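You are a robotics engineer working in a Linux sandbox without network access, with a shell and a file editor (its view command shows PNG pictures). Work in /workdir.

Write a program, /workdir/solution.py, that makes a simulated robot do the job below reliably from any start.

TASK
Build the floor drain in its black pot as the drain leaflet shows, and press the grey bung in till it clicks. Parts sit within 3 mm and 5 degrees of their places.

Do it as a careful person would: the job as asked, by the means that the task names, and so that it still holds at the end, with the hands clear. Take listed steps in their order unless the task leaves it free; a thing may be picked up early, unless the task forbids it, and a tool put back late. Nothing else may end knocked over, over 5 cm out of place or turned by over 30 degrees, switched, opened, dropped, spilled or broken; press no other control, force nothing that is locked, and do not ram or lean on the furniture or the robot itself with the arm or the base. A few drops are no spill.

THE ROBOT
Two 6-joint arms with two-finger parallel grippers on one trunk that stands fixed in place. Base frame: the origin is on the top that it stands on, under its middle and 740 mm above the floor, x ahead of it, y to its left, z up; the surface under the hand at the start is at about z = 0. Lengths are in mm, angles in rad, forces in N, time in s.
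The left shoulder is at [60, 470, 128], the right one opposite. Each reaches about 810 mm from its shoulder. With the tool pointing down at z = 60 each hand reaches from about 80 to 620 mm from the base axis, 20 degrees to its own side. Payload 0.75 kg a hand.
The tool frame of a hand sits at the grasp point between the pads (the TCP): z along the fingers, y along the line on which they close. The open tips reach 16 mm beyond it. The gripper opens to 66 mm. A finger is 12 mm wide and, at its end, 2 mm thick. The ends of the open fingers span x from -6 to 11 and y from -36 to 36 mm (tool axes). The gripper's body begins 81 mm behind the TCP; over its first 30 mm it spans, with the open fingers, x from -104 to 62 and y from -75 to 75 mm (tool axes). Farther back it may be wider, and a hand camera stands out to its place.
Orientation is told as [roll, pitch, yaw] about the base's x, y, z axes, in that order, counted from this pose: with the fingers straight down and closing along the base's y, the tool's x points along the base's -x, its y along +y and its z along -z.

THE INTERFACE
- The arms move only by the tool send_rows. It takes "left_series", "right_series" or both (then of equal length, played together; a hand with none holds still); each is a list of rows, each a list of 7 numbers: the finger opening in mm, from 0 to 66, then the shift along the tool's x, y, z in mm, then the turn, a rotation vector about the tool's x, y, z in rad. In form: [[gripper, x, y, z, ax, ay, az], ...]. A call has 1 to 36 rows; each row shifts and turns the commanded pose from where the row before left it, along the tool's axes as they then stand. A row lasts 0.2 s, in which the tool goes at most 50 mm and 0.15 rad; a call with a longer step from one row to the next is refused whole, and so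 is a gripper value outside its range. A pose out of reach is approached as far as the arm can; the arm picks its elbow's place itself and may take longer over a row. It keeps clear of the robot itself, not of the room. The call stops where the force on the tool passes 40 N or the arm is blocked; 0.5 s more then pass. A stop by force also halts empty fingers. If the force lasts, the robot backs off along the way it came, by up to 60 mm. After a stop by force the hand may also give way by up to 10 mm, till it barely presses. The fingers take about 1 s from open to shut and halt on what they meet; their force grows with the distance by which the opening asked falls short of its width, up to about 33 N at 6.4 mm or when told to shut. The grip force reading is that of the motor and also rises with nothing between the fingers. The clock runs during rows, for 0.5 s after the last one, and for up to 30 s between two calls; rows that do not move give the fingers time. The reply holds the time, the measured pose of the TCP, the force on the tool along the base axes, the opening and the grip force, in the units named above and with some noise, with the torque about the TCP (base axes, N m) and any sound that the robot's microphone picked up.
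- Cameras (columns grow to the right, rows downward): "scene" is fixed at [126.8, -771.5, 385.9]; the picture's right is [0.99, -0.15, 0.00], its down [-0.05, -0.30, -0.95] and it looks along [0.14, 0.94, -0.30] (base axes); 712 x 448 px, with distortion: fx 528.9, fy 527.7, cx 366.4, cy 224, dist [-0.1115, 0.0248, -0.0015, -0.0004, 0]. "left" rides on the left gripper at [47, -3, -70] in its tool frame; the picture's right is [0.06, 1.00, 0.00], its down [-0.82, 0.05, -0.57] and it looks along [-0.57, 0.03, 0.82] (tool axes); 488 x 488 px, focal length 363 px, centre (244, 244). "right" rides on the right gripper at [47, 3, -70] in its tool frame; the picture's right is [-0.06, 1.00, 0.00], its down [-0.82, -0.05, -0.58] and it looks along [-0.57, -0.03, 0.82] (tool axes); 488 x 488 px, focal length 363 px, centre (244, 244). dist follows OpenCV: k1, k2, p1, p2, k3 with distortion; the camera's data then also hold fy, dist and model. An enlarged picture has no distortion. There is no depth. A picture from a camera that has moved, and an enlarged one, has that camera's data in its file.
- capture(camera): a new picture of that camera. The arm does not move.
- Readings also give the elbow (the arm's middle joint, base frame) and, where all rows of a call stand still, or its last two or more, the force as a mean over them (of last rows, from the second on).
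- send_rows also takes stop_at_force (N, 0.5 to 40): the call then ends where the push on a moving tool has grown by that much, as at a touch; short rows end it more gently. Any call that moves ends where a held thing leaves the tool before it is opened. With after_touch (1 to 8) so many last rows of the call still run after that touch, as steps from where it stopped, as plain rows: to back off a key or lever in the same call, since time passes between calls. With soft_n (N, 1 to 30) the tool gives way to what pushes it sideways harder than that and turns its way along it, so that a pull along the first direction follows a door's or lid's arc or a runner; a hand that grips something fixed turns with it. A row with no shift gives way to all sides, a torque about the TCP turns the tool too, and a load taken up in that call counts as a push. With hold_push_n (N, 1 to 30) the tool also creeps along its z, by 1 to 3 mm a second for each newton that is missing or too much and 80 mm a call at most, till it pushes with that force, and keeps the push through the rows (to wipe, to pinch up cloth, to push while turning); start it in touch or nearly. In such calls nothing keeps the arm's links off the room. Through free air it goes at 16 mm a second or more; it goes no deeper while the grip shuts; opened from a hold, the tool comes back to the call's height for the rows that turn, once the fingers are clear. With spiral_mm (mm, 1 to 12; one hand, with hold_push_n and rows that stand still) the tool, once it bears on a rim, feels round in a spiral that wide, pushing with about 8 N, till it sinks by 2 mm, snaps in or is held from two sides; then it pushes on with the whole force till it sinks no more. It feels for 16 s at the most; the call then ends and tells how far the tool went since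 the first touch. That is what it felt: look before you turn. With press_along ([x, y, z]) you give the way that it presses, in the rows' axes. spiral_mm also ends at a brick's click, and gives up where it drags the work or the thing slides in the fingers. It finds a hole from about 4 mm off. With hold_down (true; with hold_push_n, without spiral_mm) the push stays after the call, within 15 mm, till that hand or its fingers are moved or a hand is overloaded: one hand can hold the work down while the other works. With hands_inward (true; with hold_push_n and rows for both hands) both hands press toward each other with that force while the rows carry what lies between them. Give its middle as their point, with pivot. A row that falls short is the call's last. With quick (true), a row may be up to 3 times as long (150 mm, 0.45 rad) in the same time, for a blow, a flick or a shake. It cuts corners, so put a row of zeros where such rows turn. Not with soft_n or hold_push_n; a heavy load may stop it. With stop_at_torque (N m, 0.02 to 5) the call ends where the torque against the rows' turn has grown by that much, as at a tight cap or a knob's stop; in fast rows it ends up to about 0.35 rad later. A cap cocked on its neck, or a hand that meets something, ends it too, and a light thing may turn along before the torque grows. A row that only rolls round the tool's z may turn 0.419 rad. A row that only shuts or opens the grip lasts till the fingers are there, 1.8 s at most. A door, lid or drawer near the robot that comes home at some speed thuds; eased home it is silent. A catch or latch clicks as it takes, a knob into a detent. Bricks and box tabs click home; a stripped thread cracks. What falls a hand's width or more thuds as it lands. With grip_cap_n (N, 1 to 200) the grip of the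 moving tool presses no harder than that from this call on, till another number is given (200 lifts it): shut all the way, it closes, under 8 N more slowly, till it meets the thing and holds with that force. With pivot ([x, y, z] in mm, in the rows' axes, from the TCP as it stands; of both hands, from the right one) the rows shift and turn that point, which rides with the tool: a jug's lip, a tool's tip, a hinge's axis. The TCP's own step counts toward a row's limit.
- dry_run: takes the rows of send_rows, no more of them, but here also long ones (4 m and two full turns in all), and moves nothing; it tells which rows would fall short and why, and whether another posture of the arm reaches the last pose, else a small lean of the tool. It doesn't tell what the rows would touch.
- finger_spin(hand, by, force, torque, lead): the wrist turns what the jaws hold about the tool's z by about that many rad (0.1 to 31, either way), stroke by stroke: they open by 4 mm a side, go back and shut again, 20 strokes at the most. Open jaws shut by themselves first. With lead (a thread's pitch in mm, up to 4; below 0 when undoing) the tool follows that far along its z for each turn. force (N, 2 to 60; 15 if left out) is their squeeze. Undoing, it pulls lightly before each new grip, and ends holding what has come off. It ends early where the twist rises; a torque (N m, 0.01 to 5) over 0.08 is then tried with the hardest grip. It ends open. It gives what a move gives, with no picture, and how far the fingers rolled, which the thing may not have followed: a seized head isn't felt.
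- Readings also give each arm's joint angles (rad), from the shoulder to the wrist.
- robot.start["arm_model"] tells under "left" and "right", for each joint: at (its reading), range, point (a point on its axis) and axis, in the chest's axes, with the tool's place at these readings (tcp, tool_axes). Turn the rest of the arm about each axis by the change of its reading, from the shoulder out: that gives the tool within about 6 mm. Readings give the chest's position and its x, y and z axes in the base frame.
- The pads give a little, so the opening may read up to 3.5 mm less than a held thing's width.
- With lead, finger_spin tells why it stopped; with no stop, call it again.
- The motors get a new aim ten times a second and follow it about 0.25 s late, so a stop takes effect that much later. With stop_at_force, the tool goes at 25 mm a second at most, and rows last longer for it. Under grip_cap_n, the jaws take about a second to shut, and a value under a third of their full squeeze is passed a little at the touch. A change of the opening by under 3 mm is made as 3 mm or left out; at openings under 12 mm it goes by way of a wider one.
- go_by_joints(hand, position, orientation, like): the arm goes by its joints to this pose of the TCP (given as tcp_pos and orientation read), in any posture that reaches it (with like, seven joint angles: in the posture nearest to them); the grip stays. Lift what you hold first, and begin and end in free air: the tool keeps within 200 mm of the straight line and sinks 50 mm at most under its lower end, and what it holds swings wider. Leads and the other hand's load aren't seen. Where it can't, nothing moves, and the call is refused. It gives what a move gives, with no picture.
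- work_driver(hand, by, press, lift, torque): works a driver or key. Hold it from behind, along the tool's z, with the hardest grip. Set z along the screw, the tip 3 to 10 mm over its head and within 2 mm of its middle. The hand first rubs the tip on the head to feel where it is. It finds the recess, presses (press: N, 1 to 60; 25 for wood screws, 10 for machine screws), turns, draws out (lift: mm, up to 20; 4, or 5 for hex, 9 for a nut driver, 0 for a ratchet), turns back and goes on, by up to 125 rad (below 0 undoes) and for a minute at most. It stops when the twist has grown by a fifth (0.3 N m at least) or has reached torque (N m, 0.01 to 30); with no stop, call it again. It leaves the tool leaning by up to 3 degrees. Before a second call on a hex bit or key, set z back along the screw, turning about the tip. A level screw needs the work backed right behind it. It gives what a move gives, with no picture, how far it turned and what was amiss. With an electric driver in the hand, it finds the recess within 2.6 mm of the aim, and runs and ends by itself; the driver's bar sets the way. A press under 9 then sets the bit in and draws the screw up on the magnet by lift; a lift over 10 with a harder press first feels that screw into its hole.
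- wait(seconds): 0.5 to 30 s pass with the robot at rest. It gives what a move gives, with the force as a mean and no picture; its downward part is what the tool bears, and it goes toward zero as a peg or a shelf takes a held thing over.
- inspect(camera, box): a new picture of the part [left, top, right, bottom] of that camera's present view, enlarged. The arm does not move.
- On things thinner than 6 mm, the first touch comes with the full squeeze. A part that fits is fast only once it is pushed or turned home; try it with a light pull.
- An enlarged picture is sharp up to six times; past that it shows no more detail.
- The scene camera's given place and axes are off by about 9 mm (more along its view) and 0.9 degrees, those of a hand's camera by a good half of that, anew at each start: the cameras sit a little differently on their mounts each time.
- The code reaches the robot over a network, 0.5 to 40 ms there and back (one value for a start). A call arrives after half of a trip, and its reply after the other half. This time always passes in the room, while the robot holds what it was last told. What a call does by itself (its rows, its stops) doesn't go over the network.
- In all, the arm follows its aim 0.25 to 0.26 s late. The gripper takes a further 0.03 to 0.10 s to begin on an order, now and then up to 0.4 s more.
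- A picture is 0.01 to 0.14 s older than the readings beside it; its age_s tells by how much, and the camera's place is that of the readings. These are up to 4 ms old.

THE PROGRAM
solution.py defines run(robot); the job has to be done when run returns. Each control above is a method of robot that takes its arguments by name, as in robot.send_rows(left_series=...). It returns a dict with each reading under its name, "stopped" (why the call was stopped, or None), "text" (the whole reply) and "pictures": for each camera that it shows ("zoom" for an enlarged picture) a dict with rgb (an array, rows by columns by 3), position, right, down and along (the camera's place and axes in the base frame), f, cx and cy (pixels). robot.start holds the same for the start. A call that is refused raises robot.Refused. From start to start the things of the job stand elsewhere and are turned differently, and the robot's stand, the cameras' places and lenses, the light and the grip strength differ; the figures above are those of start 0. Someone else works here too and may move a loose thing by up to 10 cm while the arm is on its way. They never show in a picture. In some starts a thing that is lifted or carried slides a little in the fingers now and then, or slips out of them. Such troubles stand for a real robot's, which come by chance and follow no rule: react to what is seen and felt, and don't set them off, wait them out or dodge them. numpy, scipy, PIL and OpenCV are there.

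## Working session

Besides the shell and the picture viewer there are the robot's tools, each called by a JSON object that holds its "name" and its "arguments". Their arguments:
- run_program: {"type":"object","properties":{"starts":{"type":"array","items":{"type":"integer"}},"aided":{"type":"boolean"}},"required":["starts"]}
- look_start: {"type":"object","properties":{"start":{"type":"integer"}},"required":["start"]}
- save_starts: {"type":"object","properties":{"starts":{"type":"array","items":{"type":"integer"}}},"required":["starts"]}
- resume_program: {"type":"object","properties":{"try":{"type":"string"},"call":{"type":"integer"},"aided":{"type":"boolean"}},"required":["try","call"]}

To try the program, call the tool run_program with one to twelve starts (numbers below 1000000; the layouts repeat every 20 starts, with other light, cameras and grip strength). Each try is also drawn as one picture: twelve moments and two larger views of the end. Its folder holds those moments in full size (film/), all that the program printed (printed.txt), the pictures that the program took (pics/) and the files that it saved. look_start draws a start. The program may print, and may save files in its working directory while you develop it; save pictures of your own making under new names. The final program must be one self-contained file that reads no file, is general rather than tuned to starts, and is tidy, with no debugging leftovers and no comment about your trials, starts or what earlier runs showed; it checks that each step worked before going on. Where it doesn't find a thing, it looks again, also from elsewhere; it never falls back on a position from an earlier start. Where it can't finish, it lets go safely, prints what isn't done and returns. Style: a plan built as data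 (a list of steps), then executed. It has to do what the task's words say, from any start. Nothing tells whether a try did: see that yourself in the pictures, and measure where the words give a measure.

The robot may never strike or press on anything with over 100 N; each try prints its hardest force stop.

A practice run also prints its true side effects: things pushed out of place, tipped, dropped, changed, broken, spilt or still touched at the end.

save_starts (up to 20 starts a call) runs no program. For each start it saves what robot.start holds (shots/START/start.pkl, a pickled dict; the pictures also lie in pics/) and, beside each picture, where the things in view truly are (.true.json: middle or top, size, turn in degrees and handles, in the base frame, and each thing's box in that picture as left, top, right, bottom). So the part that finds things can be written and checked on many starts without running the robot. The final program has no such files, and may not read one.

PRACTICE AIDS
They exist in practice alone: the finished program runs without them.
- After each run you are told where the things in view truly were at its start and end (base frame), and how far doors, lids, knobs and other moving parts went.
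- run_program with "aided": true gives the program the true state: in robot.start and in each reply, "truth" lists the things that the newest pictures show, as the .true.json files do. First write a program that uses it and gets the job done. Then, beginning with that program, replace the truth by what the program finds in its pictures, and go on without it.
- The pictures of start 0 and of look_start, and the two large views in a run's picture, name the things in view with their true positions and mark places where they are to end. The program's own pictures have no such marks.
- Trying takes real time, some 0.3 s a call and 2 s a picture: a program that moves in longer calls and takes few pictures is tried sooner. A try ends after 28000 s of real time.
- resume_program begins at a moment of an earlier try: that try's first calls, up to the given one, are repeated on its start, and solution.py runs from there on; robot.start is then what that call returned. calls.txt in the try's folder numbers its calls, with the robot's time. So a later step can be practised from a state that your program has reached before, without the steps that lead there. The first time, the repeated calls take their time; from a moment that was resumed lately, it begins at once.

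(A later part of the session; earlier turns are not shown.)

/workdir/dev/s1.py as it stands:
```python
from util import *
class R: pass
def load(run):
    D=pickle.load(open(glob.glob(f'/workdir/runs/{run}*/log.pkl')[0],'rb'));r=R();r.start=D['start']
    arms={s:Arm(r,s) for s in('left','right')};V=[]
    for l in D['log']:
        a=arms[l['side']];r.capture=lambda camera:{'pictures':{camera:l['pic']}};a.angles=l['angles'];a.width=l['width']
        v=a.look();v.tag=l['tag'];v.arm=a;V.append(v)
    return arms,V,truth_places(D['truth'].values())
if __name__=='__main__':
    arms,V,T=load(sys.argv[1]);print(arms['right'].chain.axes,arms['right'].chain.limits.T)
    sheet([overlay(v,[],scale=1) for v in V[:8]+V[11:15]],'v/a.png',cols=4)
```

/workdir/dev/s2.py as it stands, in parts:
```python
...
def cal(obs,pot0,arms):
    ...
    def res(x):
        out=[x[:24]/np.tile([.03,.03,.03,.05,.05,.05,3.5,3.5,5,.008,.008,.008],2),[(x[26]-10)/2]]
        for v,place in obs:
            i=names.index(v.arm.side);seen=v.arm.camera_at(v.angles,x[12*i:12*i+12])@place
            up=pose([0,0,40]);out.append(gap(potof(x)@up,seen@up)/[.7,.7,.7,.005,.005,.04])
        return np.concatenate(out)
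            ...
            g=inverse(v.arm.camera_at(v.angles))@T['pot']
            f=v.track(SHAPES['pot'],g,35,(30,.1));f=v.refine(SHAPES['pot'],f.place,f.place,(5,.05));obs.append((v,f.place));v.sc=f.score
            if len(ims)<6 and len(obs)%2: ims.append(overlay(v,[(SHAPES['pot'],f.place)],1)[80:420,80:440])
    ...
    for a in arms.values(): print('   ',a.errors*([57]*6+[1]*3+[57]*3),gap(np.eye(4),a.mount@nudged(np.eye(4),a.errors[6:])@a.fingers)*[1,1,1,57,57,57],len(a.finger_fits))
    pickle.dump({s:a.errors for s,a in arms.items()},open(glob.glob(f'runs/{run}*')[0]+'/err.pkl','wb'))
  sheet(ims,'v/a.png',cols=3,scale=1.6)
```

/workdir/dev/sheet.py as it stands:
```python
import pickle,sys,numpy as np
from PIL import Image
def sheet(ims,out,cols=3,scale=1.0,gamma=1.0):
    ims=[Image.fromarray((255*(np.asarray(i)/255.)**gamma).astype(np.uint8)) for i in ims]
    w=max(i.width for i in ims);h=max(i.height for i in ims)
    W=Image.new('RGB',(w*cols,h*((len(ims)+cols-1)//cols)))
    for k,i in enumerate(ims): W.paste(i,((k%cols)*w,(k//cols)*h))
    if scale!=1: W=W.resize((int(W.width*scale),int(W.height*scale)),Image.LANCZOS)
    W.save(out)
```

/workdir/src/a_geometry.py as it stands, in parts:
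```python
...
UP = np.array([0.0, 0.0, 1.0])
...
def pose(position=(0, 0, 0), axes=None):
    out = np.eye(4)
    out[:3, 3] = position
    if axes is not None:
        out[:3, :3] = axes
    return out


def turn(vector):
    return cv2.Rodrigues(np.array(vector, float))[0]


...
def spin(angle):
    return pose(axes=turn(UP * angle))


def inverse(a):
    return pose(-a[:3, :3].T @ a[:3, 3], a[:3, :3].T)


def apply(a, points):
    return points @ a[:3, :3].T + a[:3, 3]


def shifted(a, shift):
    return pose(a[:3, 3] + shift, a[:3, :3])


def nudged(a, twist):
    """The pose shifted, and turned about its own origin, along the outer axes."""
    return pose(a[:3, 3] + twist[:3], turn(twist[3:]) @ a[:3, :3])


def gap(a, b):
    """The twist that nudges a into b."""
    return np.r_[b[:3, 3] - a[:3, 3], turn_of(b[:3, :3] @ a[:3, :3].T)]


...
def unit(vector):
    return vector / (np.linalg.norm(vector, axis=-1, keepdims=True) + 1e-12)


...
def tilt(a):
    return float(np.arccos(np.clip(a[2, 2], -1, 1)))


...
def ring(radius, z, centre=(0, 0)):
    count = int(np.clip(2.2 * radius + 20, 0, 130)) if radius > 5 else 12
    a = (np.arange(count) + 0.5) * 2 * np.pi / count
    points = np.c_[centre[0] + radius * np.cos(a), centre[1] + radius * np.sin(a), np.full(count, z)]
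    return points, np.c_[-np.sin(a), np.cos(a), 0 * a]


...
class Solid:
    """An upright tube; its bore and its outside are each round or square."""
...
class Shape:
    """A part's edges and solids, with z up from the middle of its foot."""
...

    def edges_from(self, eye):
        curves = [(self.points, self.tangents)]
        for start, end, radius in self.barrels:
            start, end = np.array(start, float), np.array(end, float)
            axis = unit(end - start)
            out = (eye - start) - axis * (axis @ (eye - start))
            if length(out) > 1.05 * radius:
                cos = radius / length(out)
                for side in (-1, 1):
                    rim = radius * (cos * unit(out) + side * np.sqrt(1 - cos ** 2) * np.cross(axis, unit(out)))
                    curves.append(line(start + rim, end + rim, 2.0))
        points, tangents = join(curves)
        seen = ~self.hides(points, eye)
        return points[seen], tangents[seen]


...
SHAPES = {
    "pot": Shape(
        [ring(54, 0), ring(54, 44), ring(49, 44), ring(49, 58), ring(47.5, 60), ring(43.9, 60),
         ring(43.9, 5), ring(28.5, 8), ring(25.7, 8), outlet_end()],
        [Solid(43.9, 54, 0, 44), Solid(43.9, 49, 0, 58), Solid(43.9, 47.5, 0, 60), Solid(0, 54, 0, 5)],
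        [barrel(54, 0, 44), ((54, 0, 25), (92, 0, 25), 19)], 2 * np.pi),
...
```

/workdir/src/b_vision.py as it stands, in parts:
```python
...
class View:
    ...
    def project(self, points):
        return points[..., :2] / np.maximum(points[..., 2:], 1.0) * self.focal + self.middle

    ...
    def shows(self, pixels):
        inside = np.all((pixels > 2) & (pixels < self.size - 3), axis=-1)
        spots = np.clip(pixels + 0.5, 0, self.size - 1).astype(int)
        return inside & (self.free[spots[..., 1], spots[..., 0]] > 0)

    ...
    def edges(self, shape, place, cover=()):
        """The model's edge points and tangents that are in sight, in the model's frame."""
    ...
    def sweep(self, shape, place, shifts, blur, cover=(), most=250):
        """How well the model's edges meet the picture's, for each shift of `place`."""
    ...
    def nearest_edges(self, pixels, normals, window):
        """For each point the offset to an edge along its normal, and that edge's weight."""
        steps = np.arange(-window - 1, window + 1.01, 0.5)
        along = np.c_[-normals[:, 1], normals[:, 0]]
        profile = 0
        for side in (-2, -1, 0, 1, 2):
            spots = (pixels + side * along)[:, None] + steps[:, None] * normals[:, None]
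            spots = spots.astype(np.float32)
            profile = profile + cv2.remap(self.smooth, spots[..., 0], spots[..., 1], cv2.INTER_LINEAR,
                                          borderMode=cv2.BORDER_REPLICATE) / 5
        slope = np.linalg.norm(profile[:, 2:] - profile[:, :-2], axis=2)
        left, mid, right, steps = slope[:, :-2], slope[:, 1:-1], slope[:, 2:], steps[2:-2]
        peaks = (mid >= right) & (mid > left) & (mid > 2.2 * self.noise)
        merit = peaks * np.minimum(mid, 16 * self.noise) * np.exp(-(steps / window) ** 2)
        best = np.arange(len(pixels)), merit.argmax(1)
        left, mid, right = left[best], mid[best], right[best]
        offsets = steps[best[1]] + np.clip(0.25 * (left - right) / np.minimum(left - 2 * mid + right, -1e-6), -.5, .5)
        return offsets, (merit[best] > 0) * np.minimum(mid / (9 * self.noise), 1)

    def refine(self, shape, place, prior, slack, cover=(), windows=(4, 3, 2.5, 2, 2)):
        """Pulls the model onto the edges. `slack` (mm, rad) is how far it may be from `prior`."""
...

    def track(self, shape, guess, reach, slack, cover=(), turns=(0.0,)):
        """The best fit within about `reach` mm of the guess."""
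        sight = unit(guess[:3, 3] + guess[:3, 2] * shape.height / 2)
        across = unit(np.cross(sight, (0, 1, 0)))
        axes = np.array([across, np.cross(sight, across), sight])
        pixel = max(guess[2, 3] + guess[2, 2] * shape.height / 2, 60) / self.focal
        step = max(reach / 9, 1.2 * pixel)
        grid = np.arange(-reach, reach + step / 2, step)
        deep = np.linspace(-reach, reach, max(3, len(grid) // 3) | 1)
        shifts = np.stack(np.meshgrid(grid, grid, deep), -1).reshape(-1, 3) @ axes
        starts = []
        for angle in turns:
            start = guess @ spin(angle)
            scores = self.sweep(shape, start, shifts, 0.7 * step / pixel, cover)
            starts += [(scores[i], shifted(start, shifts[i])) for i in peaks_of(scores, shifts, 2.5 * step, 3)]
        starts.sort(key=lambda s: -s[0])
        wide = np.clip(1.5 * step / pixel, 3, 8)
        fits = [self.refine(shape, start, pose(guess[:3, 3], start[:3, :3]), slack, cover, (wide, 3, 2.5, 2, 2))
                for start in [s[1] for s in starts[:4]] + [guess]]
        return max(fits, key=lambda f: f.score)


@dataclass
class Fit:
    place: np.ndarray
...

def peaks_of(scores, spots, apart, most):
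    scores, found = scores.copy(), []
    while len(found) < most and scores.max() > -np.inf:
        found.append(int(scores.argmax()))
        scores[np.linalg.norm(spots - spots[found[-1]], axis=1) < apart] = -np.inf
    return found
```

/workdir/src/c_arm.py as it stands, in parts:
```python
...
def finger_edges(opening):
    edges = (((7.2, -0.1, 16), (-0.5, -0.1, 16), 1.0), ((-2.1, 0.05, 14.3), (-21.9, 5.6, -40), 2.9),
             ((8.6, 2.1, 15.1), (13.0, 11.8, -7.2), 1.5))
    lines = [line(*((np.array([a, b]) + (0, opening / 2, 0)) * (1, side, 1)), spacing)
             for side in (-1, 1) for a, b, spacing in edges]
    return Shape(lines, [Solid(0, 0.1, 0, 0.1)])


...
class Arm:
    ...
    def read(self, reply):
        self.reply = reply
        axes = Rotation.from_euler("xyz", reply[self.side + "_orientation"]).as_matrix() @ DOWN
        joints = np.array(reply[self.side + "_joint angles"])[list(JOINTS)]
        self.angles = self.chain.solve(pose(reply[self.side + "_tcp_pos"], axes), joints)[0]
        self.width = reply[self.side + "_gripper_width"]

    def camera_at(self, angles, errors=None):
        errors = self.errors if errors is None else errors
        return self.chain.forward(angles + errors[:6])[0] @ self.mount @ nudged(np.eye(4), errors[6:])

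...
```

View /workdir/v/a.png

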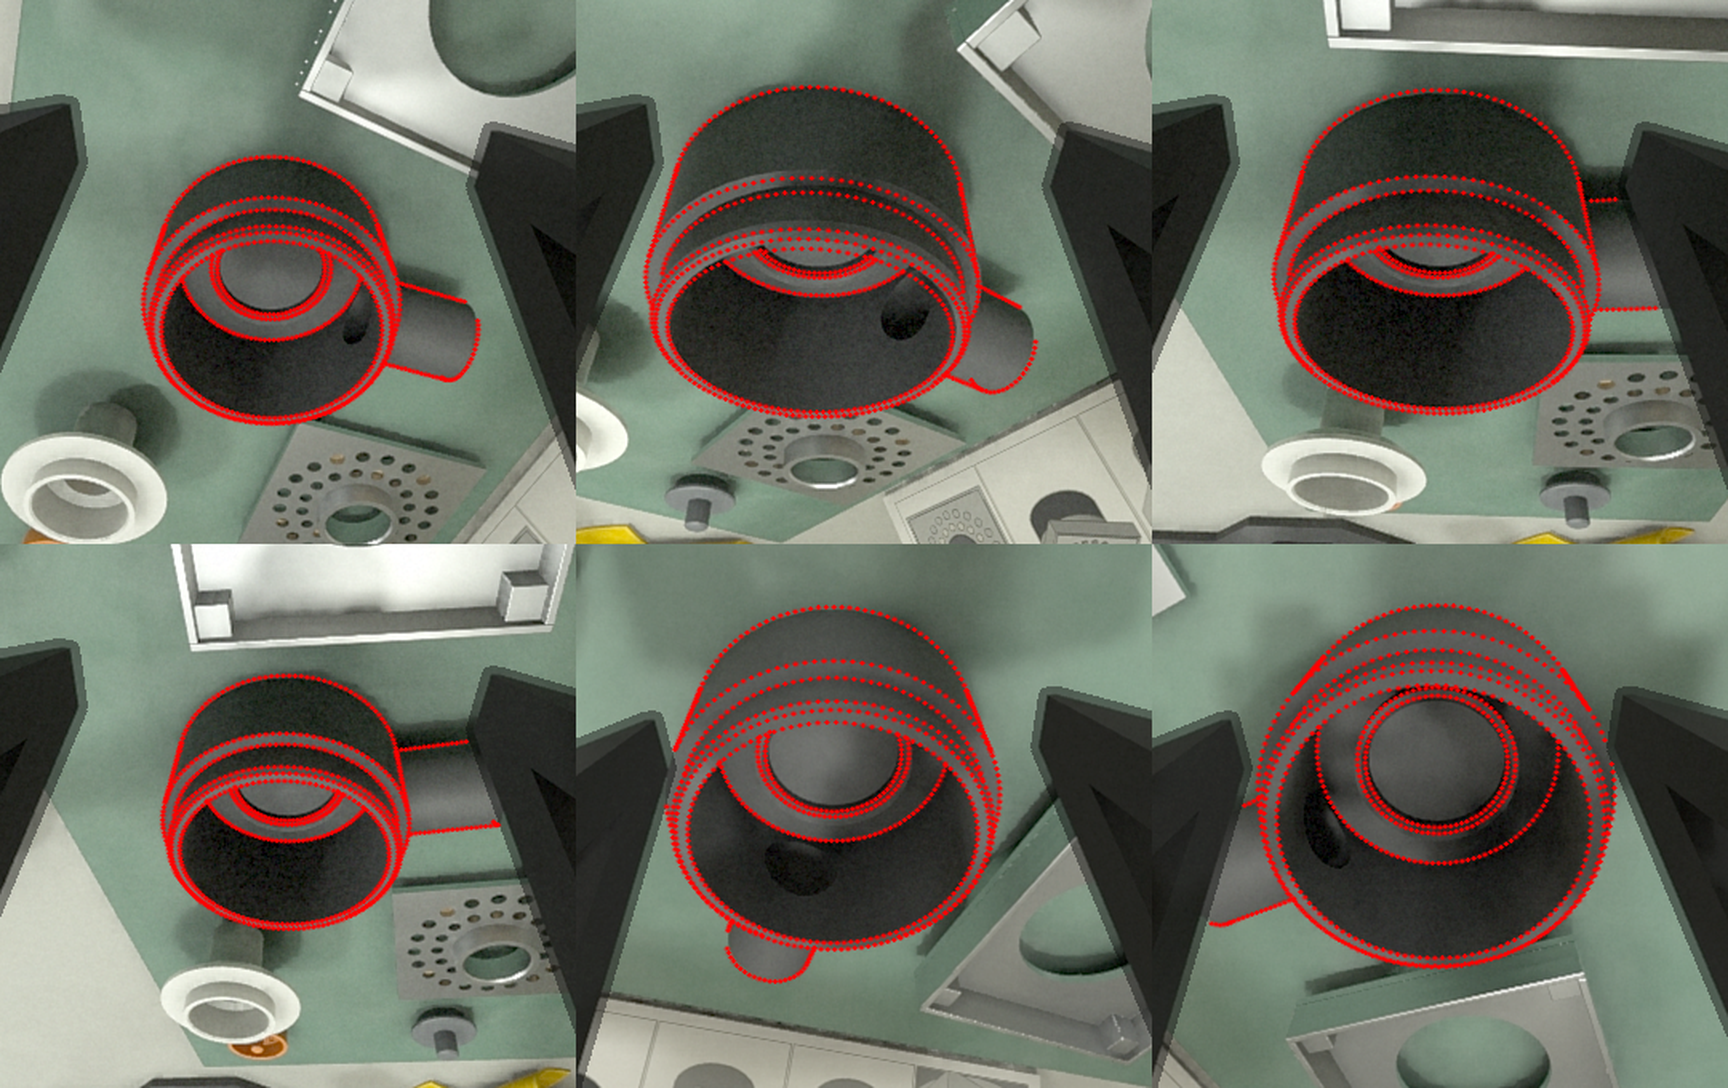

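```bash
cd /workdir && python - <<'E'
s=open('src/b_vision.py').read()
a=s.index('    def track(self');b=s.index('@dataclass\nclass Fit')
s=s[:a]+'''    def track(self, shape, guess, reach, slack, cover=(), turns=(0.0,), tilted=0.0):
        """The best fit within about `reach` mm of the guess, trying these turns and tilts up to `tilted`."""
        middle = apply(guess, UP * shape.height / 2)
        across = unit(np.cross(middle, (0, 1, 0)))
        axes = np.array([across, np.cross(unit(middle), across), unit(middle)])
        pixel = max(middle[2], 60) / self.focal
        step = max(reach / 9, 1.2 * pixel)
        grid = np.arange(-reach, reach + step / 2, step)
        deep = np.linspace(-reach, reach, max(3, len(grid) // 3) | 1)
        shifts = np.stack(np.meshgrid(grid, grid, deep), -1).reshape(-1, 3) @ axes
        starts = []
        for angle in turns:
            for tip in [np.eye(4)] + (shape.tipped(tilted, 6) + shape.tipped(tilted / 2, 4) if tilted else []):
                start = guess @ spin(angle) @ tip
                scores = self.sweep(shape, start, shifts, 0.7 * step / pixel, cover)
                starts += [(scores[i], shifted(start, shifts[i])) for i in peaks_of(scores, shifts, 2.5 * step, 2)]
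        starts.sort(key=lambda s: -s[0])

        def pulled(start, window):
            prior = nudged(guess, np.r_[0, 0, 0, guess[:3, 2] * (gap(guess, start)[3:] @ guess[:3, 2])])
            return self.refine(shape, start, prior, slack, cover, (window, 3, 2.5, 2, 2))

        wide = np.clip(1.5 * step / pixel, 3, 8)
        best = max((pulled(start, wide) for start in [s[1] for s in starts[:4]] + [guess]), key=merit)
        # Rings that lie close together can catch a fit one ring off, so shake it.
        for _ in range(3):
            sizes = 3 * pixel * np.array([[1], [1], [middle[2] / shape.radius]])
            hops = [shifted(best.place, way * hop) for hop in axes * sizes for way in (-1, 1)]
            hops += [best.place @ tip for tip in shape.tipped(min(slack[1], 0.07), 4) if slack[1] > 0.02]
            rival = max((pulled(hop, 4) for hop in hops), key=merit)
            if rival.score < best.score + 0.015:
                break
            best = rival
        return best


'''+s[b:]
s=s.replace('''def peaks_of(''','''def merit(fit):
    return fit.score


def peaks_of(''')
s=s.replace('merit = peaks','worth = peaks').replace('merit.argmax','worth.argmax').replace('merit[best]','worth[best]')
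open('src/b_vision.py','w').write(s)
s=open('src/a_geometry.py').read()
s=s.replace('''    def edges_from(self, eye):''','''    def tipped(self, angle, count):
        """Poses that tip it about its middle, toward `count` sides."""
        middle = pose(UP * self.height / 2)
        return [middle @ pose(axes=turn((angle * np.cos(a), angle * np.sin(a), 0))) @ inverse(middle)
                for a in np.arange(count) * 2 * np.pi / count]

    def edges_from(self, eye):''')
open('src/a_geometry.py','w').write(s)
s=open('src/c_arm.py').read()
s=s.replace("Shape(lines, [Solid(0, 0.1, 0, 0.1)])","Shape(lines, [Solid(0, 33, 0, 0.1)])")
open('src/c_arm.py','w').write(s)
E
sed -i 's/g,35,(30,.1))/g,45,(30,.1),tilted=.1)/' dev/s2.py; time python dev/s2.py 008_start8 009_start4 009_start10 009_start2 009_start19 009_start12 009_start11
```

```text
008_start8 [0.81 0.76 0.73 0.37 0.76 0.75 0.79 0.79 0.74 0.72 0.39] [-13.71   1.35  -0.69   0.     0.     1.33] [0.95 0.81 3.76 7.5  3.63 0.68] 0.6883583068847656
    [ 0.27 -0.75 -0.03  0.64  3.81 -1.23 -4.55  1.65  4.13 -0.08 -0.45 -0.19] [ 0.67 -3.1   3.81  0.3   0.06  0.15] 5
    [ 3.04 -0.4  -0.53 -2.91 -0.63  5.65 -2.28 -3.57 -2.93  0.24  0.39  0.47] [ 1.68  1.01  2.34 -0.42  0.18 -0.3 ] 5
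009_start4 [0.55 0.79 0.77 0.78 0.52 0.78 0.8  0.8  0.75 0.72 0.74 0.76 0.76 0.79] [ 5.94 -2.32  0.36  0.    0.   -0.16] [0.2  0.26 0.94 1.98 0.64 0.47] 1.0655786991119385
    [-0.61  0.26 -0.55  1.69 -0.95  0.88  1.67  0.6   4.09  0.04  0.07 -0.01] [ 0.35  0.65 -0.81  0.07 -0.1   0.36] 5
    [-0.3   0.39 -0.26 -0.29 -0.42 -0.01 -0.22  2.16  9.13  0.58 -0.32 -0.21] [ 0.31 -0.95 -2.09  0.18  0.41 -0.24] 5
009_start10 [0.79 0.76 0.72 0.38 0.73 0.73 0.77 0.8  0.75 0.74 0.73 0.77 0.76 0.78] [ 5.72  0.8  -0.23  0.    0.    1.24] [1.11 1.68 3.69 0.27 0.26 0.88] 1.062821865081787
    [ 0.22 -0.03 -0.67  0.19 -1.39  2.95  5.7   0.67 10.16  0.18 -0.12 -0.24] [ 0.76 -0.13  2.43  0.16  0.12 -0.25] 5
    [ 1.3   0.1  -0.11 -1.81 -3.62 -1.12 -3.47 -0.45  5.25  0.26 -0.23 -0.14] [ 0.36 -0.44 -0.81 -0.11  0.1   0.24] 5
009_start2 [0.8  0.77 0.76 0.33 0.74 0.75 0.79 0.79 0.75 0.73 0.76 0.76 0.77 0.79] [-0.12 -1.99  0.81  0.    0.    4.11] [0.81 0.34 1.02 1.27 4.26 1.28] 1.1309623718261719
    [ 0.85 -0.3   0.11 -0.19 -2.24  5.93 -2.92 -4.21 14.31  0.19 -0.3  -0.31] [-0.12  0.03 -0.82  0.32  0.09  0.23] 5
    [ 2.41  0.55 -0.44 -6.66 -0.28 -2.64 -0.24  2.27 -7.33  0.24 -0.19 -0.21] [-0.23  0.52 -0.53  0.06  0.24 -0.04] 5
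009_start19 [0.83 0.8  0.77 0.79 0.8  0.8  0.83 0.83 0.8  0.78 0.79 0.82 0.79 0.83] [-2.14  2.1  -0.59  0.    0.    0.61] [0.16 0.26 0.52 0.29 0.26 0.31] 1.0560264587402344
    [-1.31 -0.27  0.18  1.97  2.26 -0.69 -0.27  3.68  3.15 -0.53  0.19  0.16] [ 0.28  0.48  0.83 -0.07 -0.32  0.6 ] 5
    [-1.63  0.06  0.25  4.2   1.09 -1.13 -1.38  2.33 -3.34 -0.29 -0.74 -0.46] [-0.22 -1.64  0.16  0.54 -0.27  0.1 ] 5
009_start12 [0.8  0.76 0.75 0.78 0.75 0.75 0.77 0.75 0.71 0.68 0.66 0.73 0.73 0.75] [ 2.99  0.32  0.45  0.    0.   -0.25] [0.19 0.29 0.41 0.26 0.23 0.23] 0.801194429397583
    [ 0.2   0.43 -0.76 -0.34 -0.18 -1.16 -3.55 -7.26 -4.28  0.7  -0.02  0.08] [ 0.82  0.68 -1.08  0.07  0.44  0.05] 5
    [ -0.84   0.23   0.09   1.24   0.35   0.44   0.25  -5.49 -11.01  -0.17  -0.02  -0.01] [-0.64 -1.   -2.23 -0.03 -0.14 -0.12] 5
009_start11 [0.8  0.74 0.74 0.34 0.73 0.77 0.79 0.81 0.75 0.72 0.71 0.75 0.75 0.8 ] [-2.92  0.22 -0.44  0.    0.    1.93] [0.29 1.67 2.34 2.02 1.93 0.99] 1.072354793548584
    [-1.02 -0.5  -0.41  2.73  1.91 -2.22  1.69 -0.53  2.21  0.3   0.24  0.21] [ 0.51 -0.46  1.98  0.08  0.22 -0.06] 5
    [  0.73   0.03   0.2   -1.37  -0.08  -3.86   6.51   0.9  -12.87   0.4    0.17  -0.07] [ 0.61  0.08 -0.74 -0.12  0.23 -0.28] 5
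real	1m18.435s
user	1m20.293s
sys	0m0.652s
```

```bash
cd /workdir && cat > dev/s3.py <<'E'
from s2 import *
SK={'pot':(45.7,60),'cup':(22.7,45),'collar':(52.2,16),'frame':(45,18.4),'tube':(35,49),'basket':(22.2,14),'grate':(26.5,4),'bung':(16,12)}
C={n:[] for n in SK}
for run in sys.argv[1:]:
    arms,V,T=load(run);obs=[];pot=T['pot']
    for v in V:
        if v.tag=='pot':
            first=not any(o[0].arm is v.arm for o in obs)
            g=inverse(v.arm.camera_at(v.angles))@pot
            f=v.track(SHAPES['pot'],g,45 if first else 18,(30,.1),tilted=.1 if first else 0);v.sc=f.score
            if f.score>.62: obs.append((v,f.place));pot,res=cal(obs,pot,arms)
    print(run,np.round([v.sc for v in V if v.tag=='pot'],2),gap(T['pot'],pot)*[1,1,1,57,57,57],res.std(0))
    pickle.dump({s:a.errors for s,a in arms.items()},open(glob.glob(f'runs/{run}*')[0]+'/err.pkl','wb'))
    for v in V:
        if v.tag!='lookout': continue
        cam=v.arm.camera_at(v.angles);o=''
        for n,p in T.items():
            g=inverse(cam)@p;sh=SHAPES[n]
            if len(v.edges(sh,g)[0])<.7*len(sh.edges_from(inverse(g)[:3,3])[0]): continue
            f=v.track(sh,g,16,(10,.1),tilted=.35 if n=='cup' else .18 if n=='collar' else 0)
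            px=v.project(apply(f.place,ring(*SK[n])[0]));px=px[v.shows(px)].round().astype(int)
            c=np.median(v.rgb[px[:,1],px[:,0]],0);C[n].append(c)
            w=cam@f.place;o+=' %s %.2f(%.0f,%.0f,%.0f,t%.0f)'%(n,f.score,*(w-p)[:3,3],57*tilt(w))
        print('  ',o)
for n,c in C.items():
    c=np.array(c);x=np.c_[c.mean(1),np.log(c[:,0]/c[:,2]),np.log(c[:,1]/np.sqrt(c[:,0]*c[:,2]))];print(n,x.min(0),x.max(0))
E
time python dev/s3.py 008_start8 009_start10 009_start2 009_start19 009_start11 009_start4 009_start12 | cut -c1-220
```

```text
008_start8 [0.81 0.76 0.73 0.72 0.76 0.75 0.79 0.79 0.75 0.72 0.74] [-5.59  1.59 -0.14  0.    0.    1.4 ] [0.43 0.79 0.38 0.55 0.23 0.24]
    cup 0.88(-10,0,-1,t1) frame 0.82(-9,3,0,t1) tube 0.72(-4,1,0,t0) basket 0.85(-3,-5,-5,t1) grate 0.61(-4,3,-1,t0) pot 0.76(-7,1,-0,t0)
    cup 0.89(-7,-0,-4,t0) collar 0.63(-8,1,-1,t10) frame 0.84(-7,4,-2,t0) pot 0.79(-4,1,-4,t0)
   
    frame 0.80(-8,1,-2,t0)
    frame 0.84(-11,3,-1,t0) tube 0.70(-3,0,2,t1) grate 0.66(-4,4,2,t1) bung 0.79(2,-2,-11,t1) pot 0.77(-7,2,-1,t0)
    cup 0.81(-12,5,-6,t1) frame 0.67(-11,3,-3,t0) tube 0.77(-5,-1,0,t0) basket 0.81(-2,-1,-0,t1) pot 0.79(-8,3,-3,t0)
    bung 0.85(-1,7,-13,t4)
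    grate 0.59(-1,12,-6,t1) bung 0.77(6,13,-15,t1)
009_start10 [0.79 0.76 0.72 0.75 0.73 0.75 0.77 0.8  0.75 0.74 0.74 0.77 0.76 0.79] [7.39 0.02 0.66 0.   0.   0.25] [0.16 0.17 0.19 0.24 0.22 0.15]
    cup 0.94(14,-0,-1,t22) tube 0.70(7,2,2,t1) basket 0.81(6,-4,-4,t0) grate 0.58(6,1,1,t1) bung 0.60(6,-1,-1,t1) pot 0.72(7,0,-0,t0)
    cup 0.77(16,-3,-2,t22) tube 0.69(6,2,2,t1) grate 0.58(7,-0,-1,t0) pot 0.79(9,-1,-1,t0)
    frame 0.81(8,-1,1,t1)
    collar 0.68(9,-1,-0,t9) frame 0.85(9,-1,-1,t0)
    frame 0.82(5,3,-2,t0) tube 0.78(8,-1,2,t0) pot 0.84(7,1,-0,t0)
    cup 0.75(16,4,-3,t22) tube 0.77(9,-1,1,t0) basket 0.87(11,-1,-1,t1) pot 0.80(9,2,-2,t0)
    basket 0.88(8,1,-0,t1) grate 0.63(8,1,2,t0) bung 0.76(14,4,-9,t1)
    basket 0.88(11,2,-3,t1) grate 0.66(7,-0,2,t0) bung 0.65(15,5,-4,t1)
009_start2 [0.8  0.78 0.78 0.73 0.74 0.78 0.79 0.78 0.75 0.74 0.8  0.76 0.79 0.79] [ 1.58 -3.39  0.76  0.    0.    0.39] [0.26 0.25 0.4  0.16 0.21 1.15]
    cup 0.92(2,-3,0,t0) tube 0.77(-1,-3,0,t0) basket 0.87(-2,-8,-3,t0) grate 0.73(-1,-5,1,t0) pot 0.83(2,-4,-0,t0)
    cup 0.87(3,-4,-1,t1) collar 0.74(4,-2,0,t0) pot 0.81(2,-5,-1,t0)
    frame 0.83(5,-6,1,t0)
    frame 0.89(5,-5,1,t0)
    cup 0.92(2,-4,-0,t1) collar 0.76(3,-1,-4,t1) frame 0.82(2,-4,-1,t0) tube 0.80(1,-5,2,t0) grate 0.67(1,-5,2,t0) pot 0.81(2,-5,0,t0)
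    cup 0.83(3,-1,-1,t1) tube 0.78(2,-4,1,t0) basket 0.87(3,-5,-1,t1) pot 0.78(4,-3,-0,t0)
    basket 0.78(-1,-5,-0,t8) grate 0.67(2,-5,-1,t1)
    tube 0.72(1,-7,0,t1) basket 0.86(2,-5,-3,t1) grate 0.63(2,-6,-2,t0) bung 0.73(7,-6,-7,t1)
009_start19 [0.83 0.8  0.77 0.79 0.8  0.8  0.83 0.83 0.8  0.78 0.79 0.82 0.79 0.83] [-2.14  2.1  -0.59  0.    0.    0.61] [0.17 0.26 0.52 0.3  0.27 0.31]
    cup 0.96(-3,0,-1,t0) tube 0.74(-1,1,-0,t0) basket 0.93(1,-4,-4,t0) grate 0.78(2,2,-2,t6) pot 0.87(-2,2,-1,t0)
    cup 0.89(-2,-2,-3,t1) pot 0.82(-2,1,-2,t0) collar 0.78(-4,0,-1,t8)
    frame 0.69(-6,3,-0,t0)
    frame 0.87(-6,3,-2,t0) collar 0.78(-5,-0,-1,t8)
    cup 0.95(-2,3,-0,t1) tube 0.79(-1,2,0,t1) pot 0.86(-1,3,-0,t0) collar 0.80(-2,3,-0,t8)
    cup 0.92(-2,7,-0,t1) bung 0.84(2,2,-8,t1) pot 0.81(-3,5,0,t0)
    basket 0.90(-2,-1,-2,t1) grate 0.70(-2,-0,-1,t6) bung 0.84(-3,-4,-8,t2)
    tube 0.77(-4,0,-2,t0) basket 0.92(-2,2,-4,t0) grate 0.75(-3,1,-0,t6) bung 0.84(3,5,-19,t1) pot 0.87(-4,2,-3,t0)
009_start11 [0.8  0.74 0.73 0.74 0.73 0.77 0.79 0.81 0.76 0.73 0.74 0.76 0.77 0.8 ] [-2.99 -0.64 -0.45  0.    0.    0.63] [0.19 0.21 0.33 0.3  0.24 0.31]
    cup 0.82(2,-4,-4,t18) collar 0.74(-5,-0,-2,t2) tube 0.67(-3,1,-0,t1) basket 0.81(-2,-5,-5,t0) grate 0.58(-1,-2,-5,t0) pot 0.77(-3,-1,-2,t0)
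    cup 0.72(5,-6,-8,t18)
    collar 0.67(-5,-3,-1,t1) frame 0.67(-4,-2,-1,t2) grate 0.67(-1,-2,-1,t1)
    collar 0.71(-4,-3,-3,t1) frame 0.80(-4,-0,-2,t0) pot 0.76(-2,-3,-2,t0)
    collar 0.79(-5,1,-3,t0) frame 0.83(-5,1,-2,t0) tube 0.73(-2,-1,1,t0) pot 0.80(-3,0,-1,t0)
    cup 0.82(3,2,-3,t17) tube 0.69(-2,0,-1,t0) pot 0.81(-3,1,-2,t0)
    basket 0.85(-2,-2,-1,t1) grate 0.69(-2,1,-3,t1) bung 0.76(5,0,-16,t0)
    tube 0.69(-5,-2,0,t0) basket 0.87(-1,1,-4,t1) grate 0.64(-4,1,-1,t1) bung 0.72(8,5,-12,t1)
009_start4 [0.55 0.79 0.77 0.78 0.77 0.8  0.8  0.8  0.75 0.72 0.74 0.76 0.76 0.79] [ 4.54 -1.58  0.19  0.    0.   -0.03] [0.16 0.18 0.26 0.22 0.22 0.22]
    cup 0.92(4,-1,1,t0) tube 0.75(4,-1,1,t0) basket 0.86(4,-6,-4,t0) grate 0.63(3,-1,1,t0) bung 0.71(3,-0,1,t1) pot 0.79(5,-2,-1,t0)
    cup 0.89(5,-3,-1,t1) collar 0.73(5,-2,-0,t1) tube 0.81(3,-1,1,t0) pot 0.82(6,-5,-2,t0)
    cup 0.90(3,-2,-1,t1) frame 0.77(5,-1,1,t1)
    collar 0.71(5,-2,-0,t1) frame 0.84(4,-2,0,t0) pot 0.78(5,-4,-0,t0)
    cup 0.90(3,4,-4,t1) tube 0.75(4,-1,2,t0) basket 0.84(5,-2,-1,t1) bung 0.79(10,-6,-12,t0) pot 0.80(4,0,-1,t0)
    tube 0.75(3,-1,2,t0) basket 0.85(6,1,-3,t2) pot 0.80(5,3,-2,t0)
    basket 0.78(3,-2,0,t1) grate 0.62(4,-1,-2,t0) bung 0.78(6,-1,-14,t0)
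    tube 0.69(2,-2,1,t0) basket 0.83(5,1,-3,t1) grate 0.59(2,-2,1,t0) bung 0.74(13,6,-13,t1)
009_start12 [0.8  0.76 0.75 0.78 0.75 0.75 0.77 0.75 0.71 0.68 0.66 0.73 0.73 0.75] [ 2.96  0.32  0.44  0.    0.   -0.25] [0.19 0.28 0.4  0.26 0.23 0.23]
    cup 0.89(3,1,1,t1) tube 0.73(2,1,1,t0) basket 0.80(2,-4,-4,t0) grate 0.55(5,-5,-6,t1) bung 0.70(1,-3,-3,t0) pot 0.75(3,0,-0,t0)
    cup 0.89(3,-1,-0,t1) collar 0.67(4,1,0,t1) tube 0.76(2,2,1,t1) pot 0.80(4,-2,-2,t0)
    frame 0.74(4,-2,-2,t3)
    frame 0.78(3,-1,-1,t0)
    tube 0.76(2,-0,2,t1) basket 0.78(2,-0,1,t1) pot 0.78(3,1,-1,t0)
    cup 0.87(1,1,4,t3) tube 0.71(1,1,2,t0) basket 0.85(2,2,-1,t1) bung 0.71(7,1,-10,t2) pot 0.79(3,4,-1,t0)
    basket 0.84(0,-1,-1,t1) grate 0.57(3,0,-5,t1) bung 0.76(-2,-3,-10,t7)
    basket 0.82(1,2,-3,t1) grate 0.65(2,1,-2,t0) bung 0.68(6,5,-14,t1)
pot [50.67 -0.05  0.02] [95.    0.13  0.1 ]
cup [105.33  -0.92   0.02] [182.33  -0.53   0.13]
collar [30.5   0.04  0.04] [73.    0.19  0.14]
frame [81.  0.  0.] [254.     0.16   0.06]
tube [162.67   0.     0.  ] [253.67   0.16   0.07]
basket [116.5    0.62  -0.  ] [192.5    1.18   0.12]
grate [65.5  -0.03 -0.  ] [233.33   0.18   0.09]
bung [63.33 -0.07  0.02] [131.67   0.07   0.07]
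real	2m23.584s
user	2m23.046s
sys	0m0.641s
```

```bash
cd /workdir && cat > dev/s4.py <<'E'
from util import *
L=pickle.load(open('runs/005_start12/log.pkl','rb'));L4=pickle.load(open('runs/004_start0/log.pkl','rb'))
ims=[cv2.resize(l['pic']['rgb'],None,fx=600/l['pic']['rgb'].shape[0],fy=600/l['pic']['rgb'].shape[0],interpolation=cv2.INTER_CUBIC) for l in (L[19],L[21],L[4],L4[6],L4[4],L[1])]
ims=[i[:,:700] for i in ims]
sheet(ims,'v/a.png',cols=3,gamma=.7)
E
python dev/s4.py
```

```text
(no output)
```

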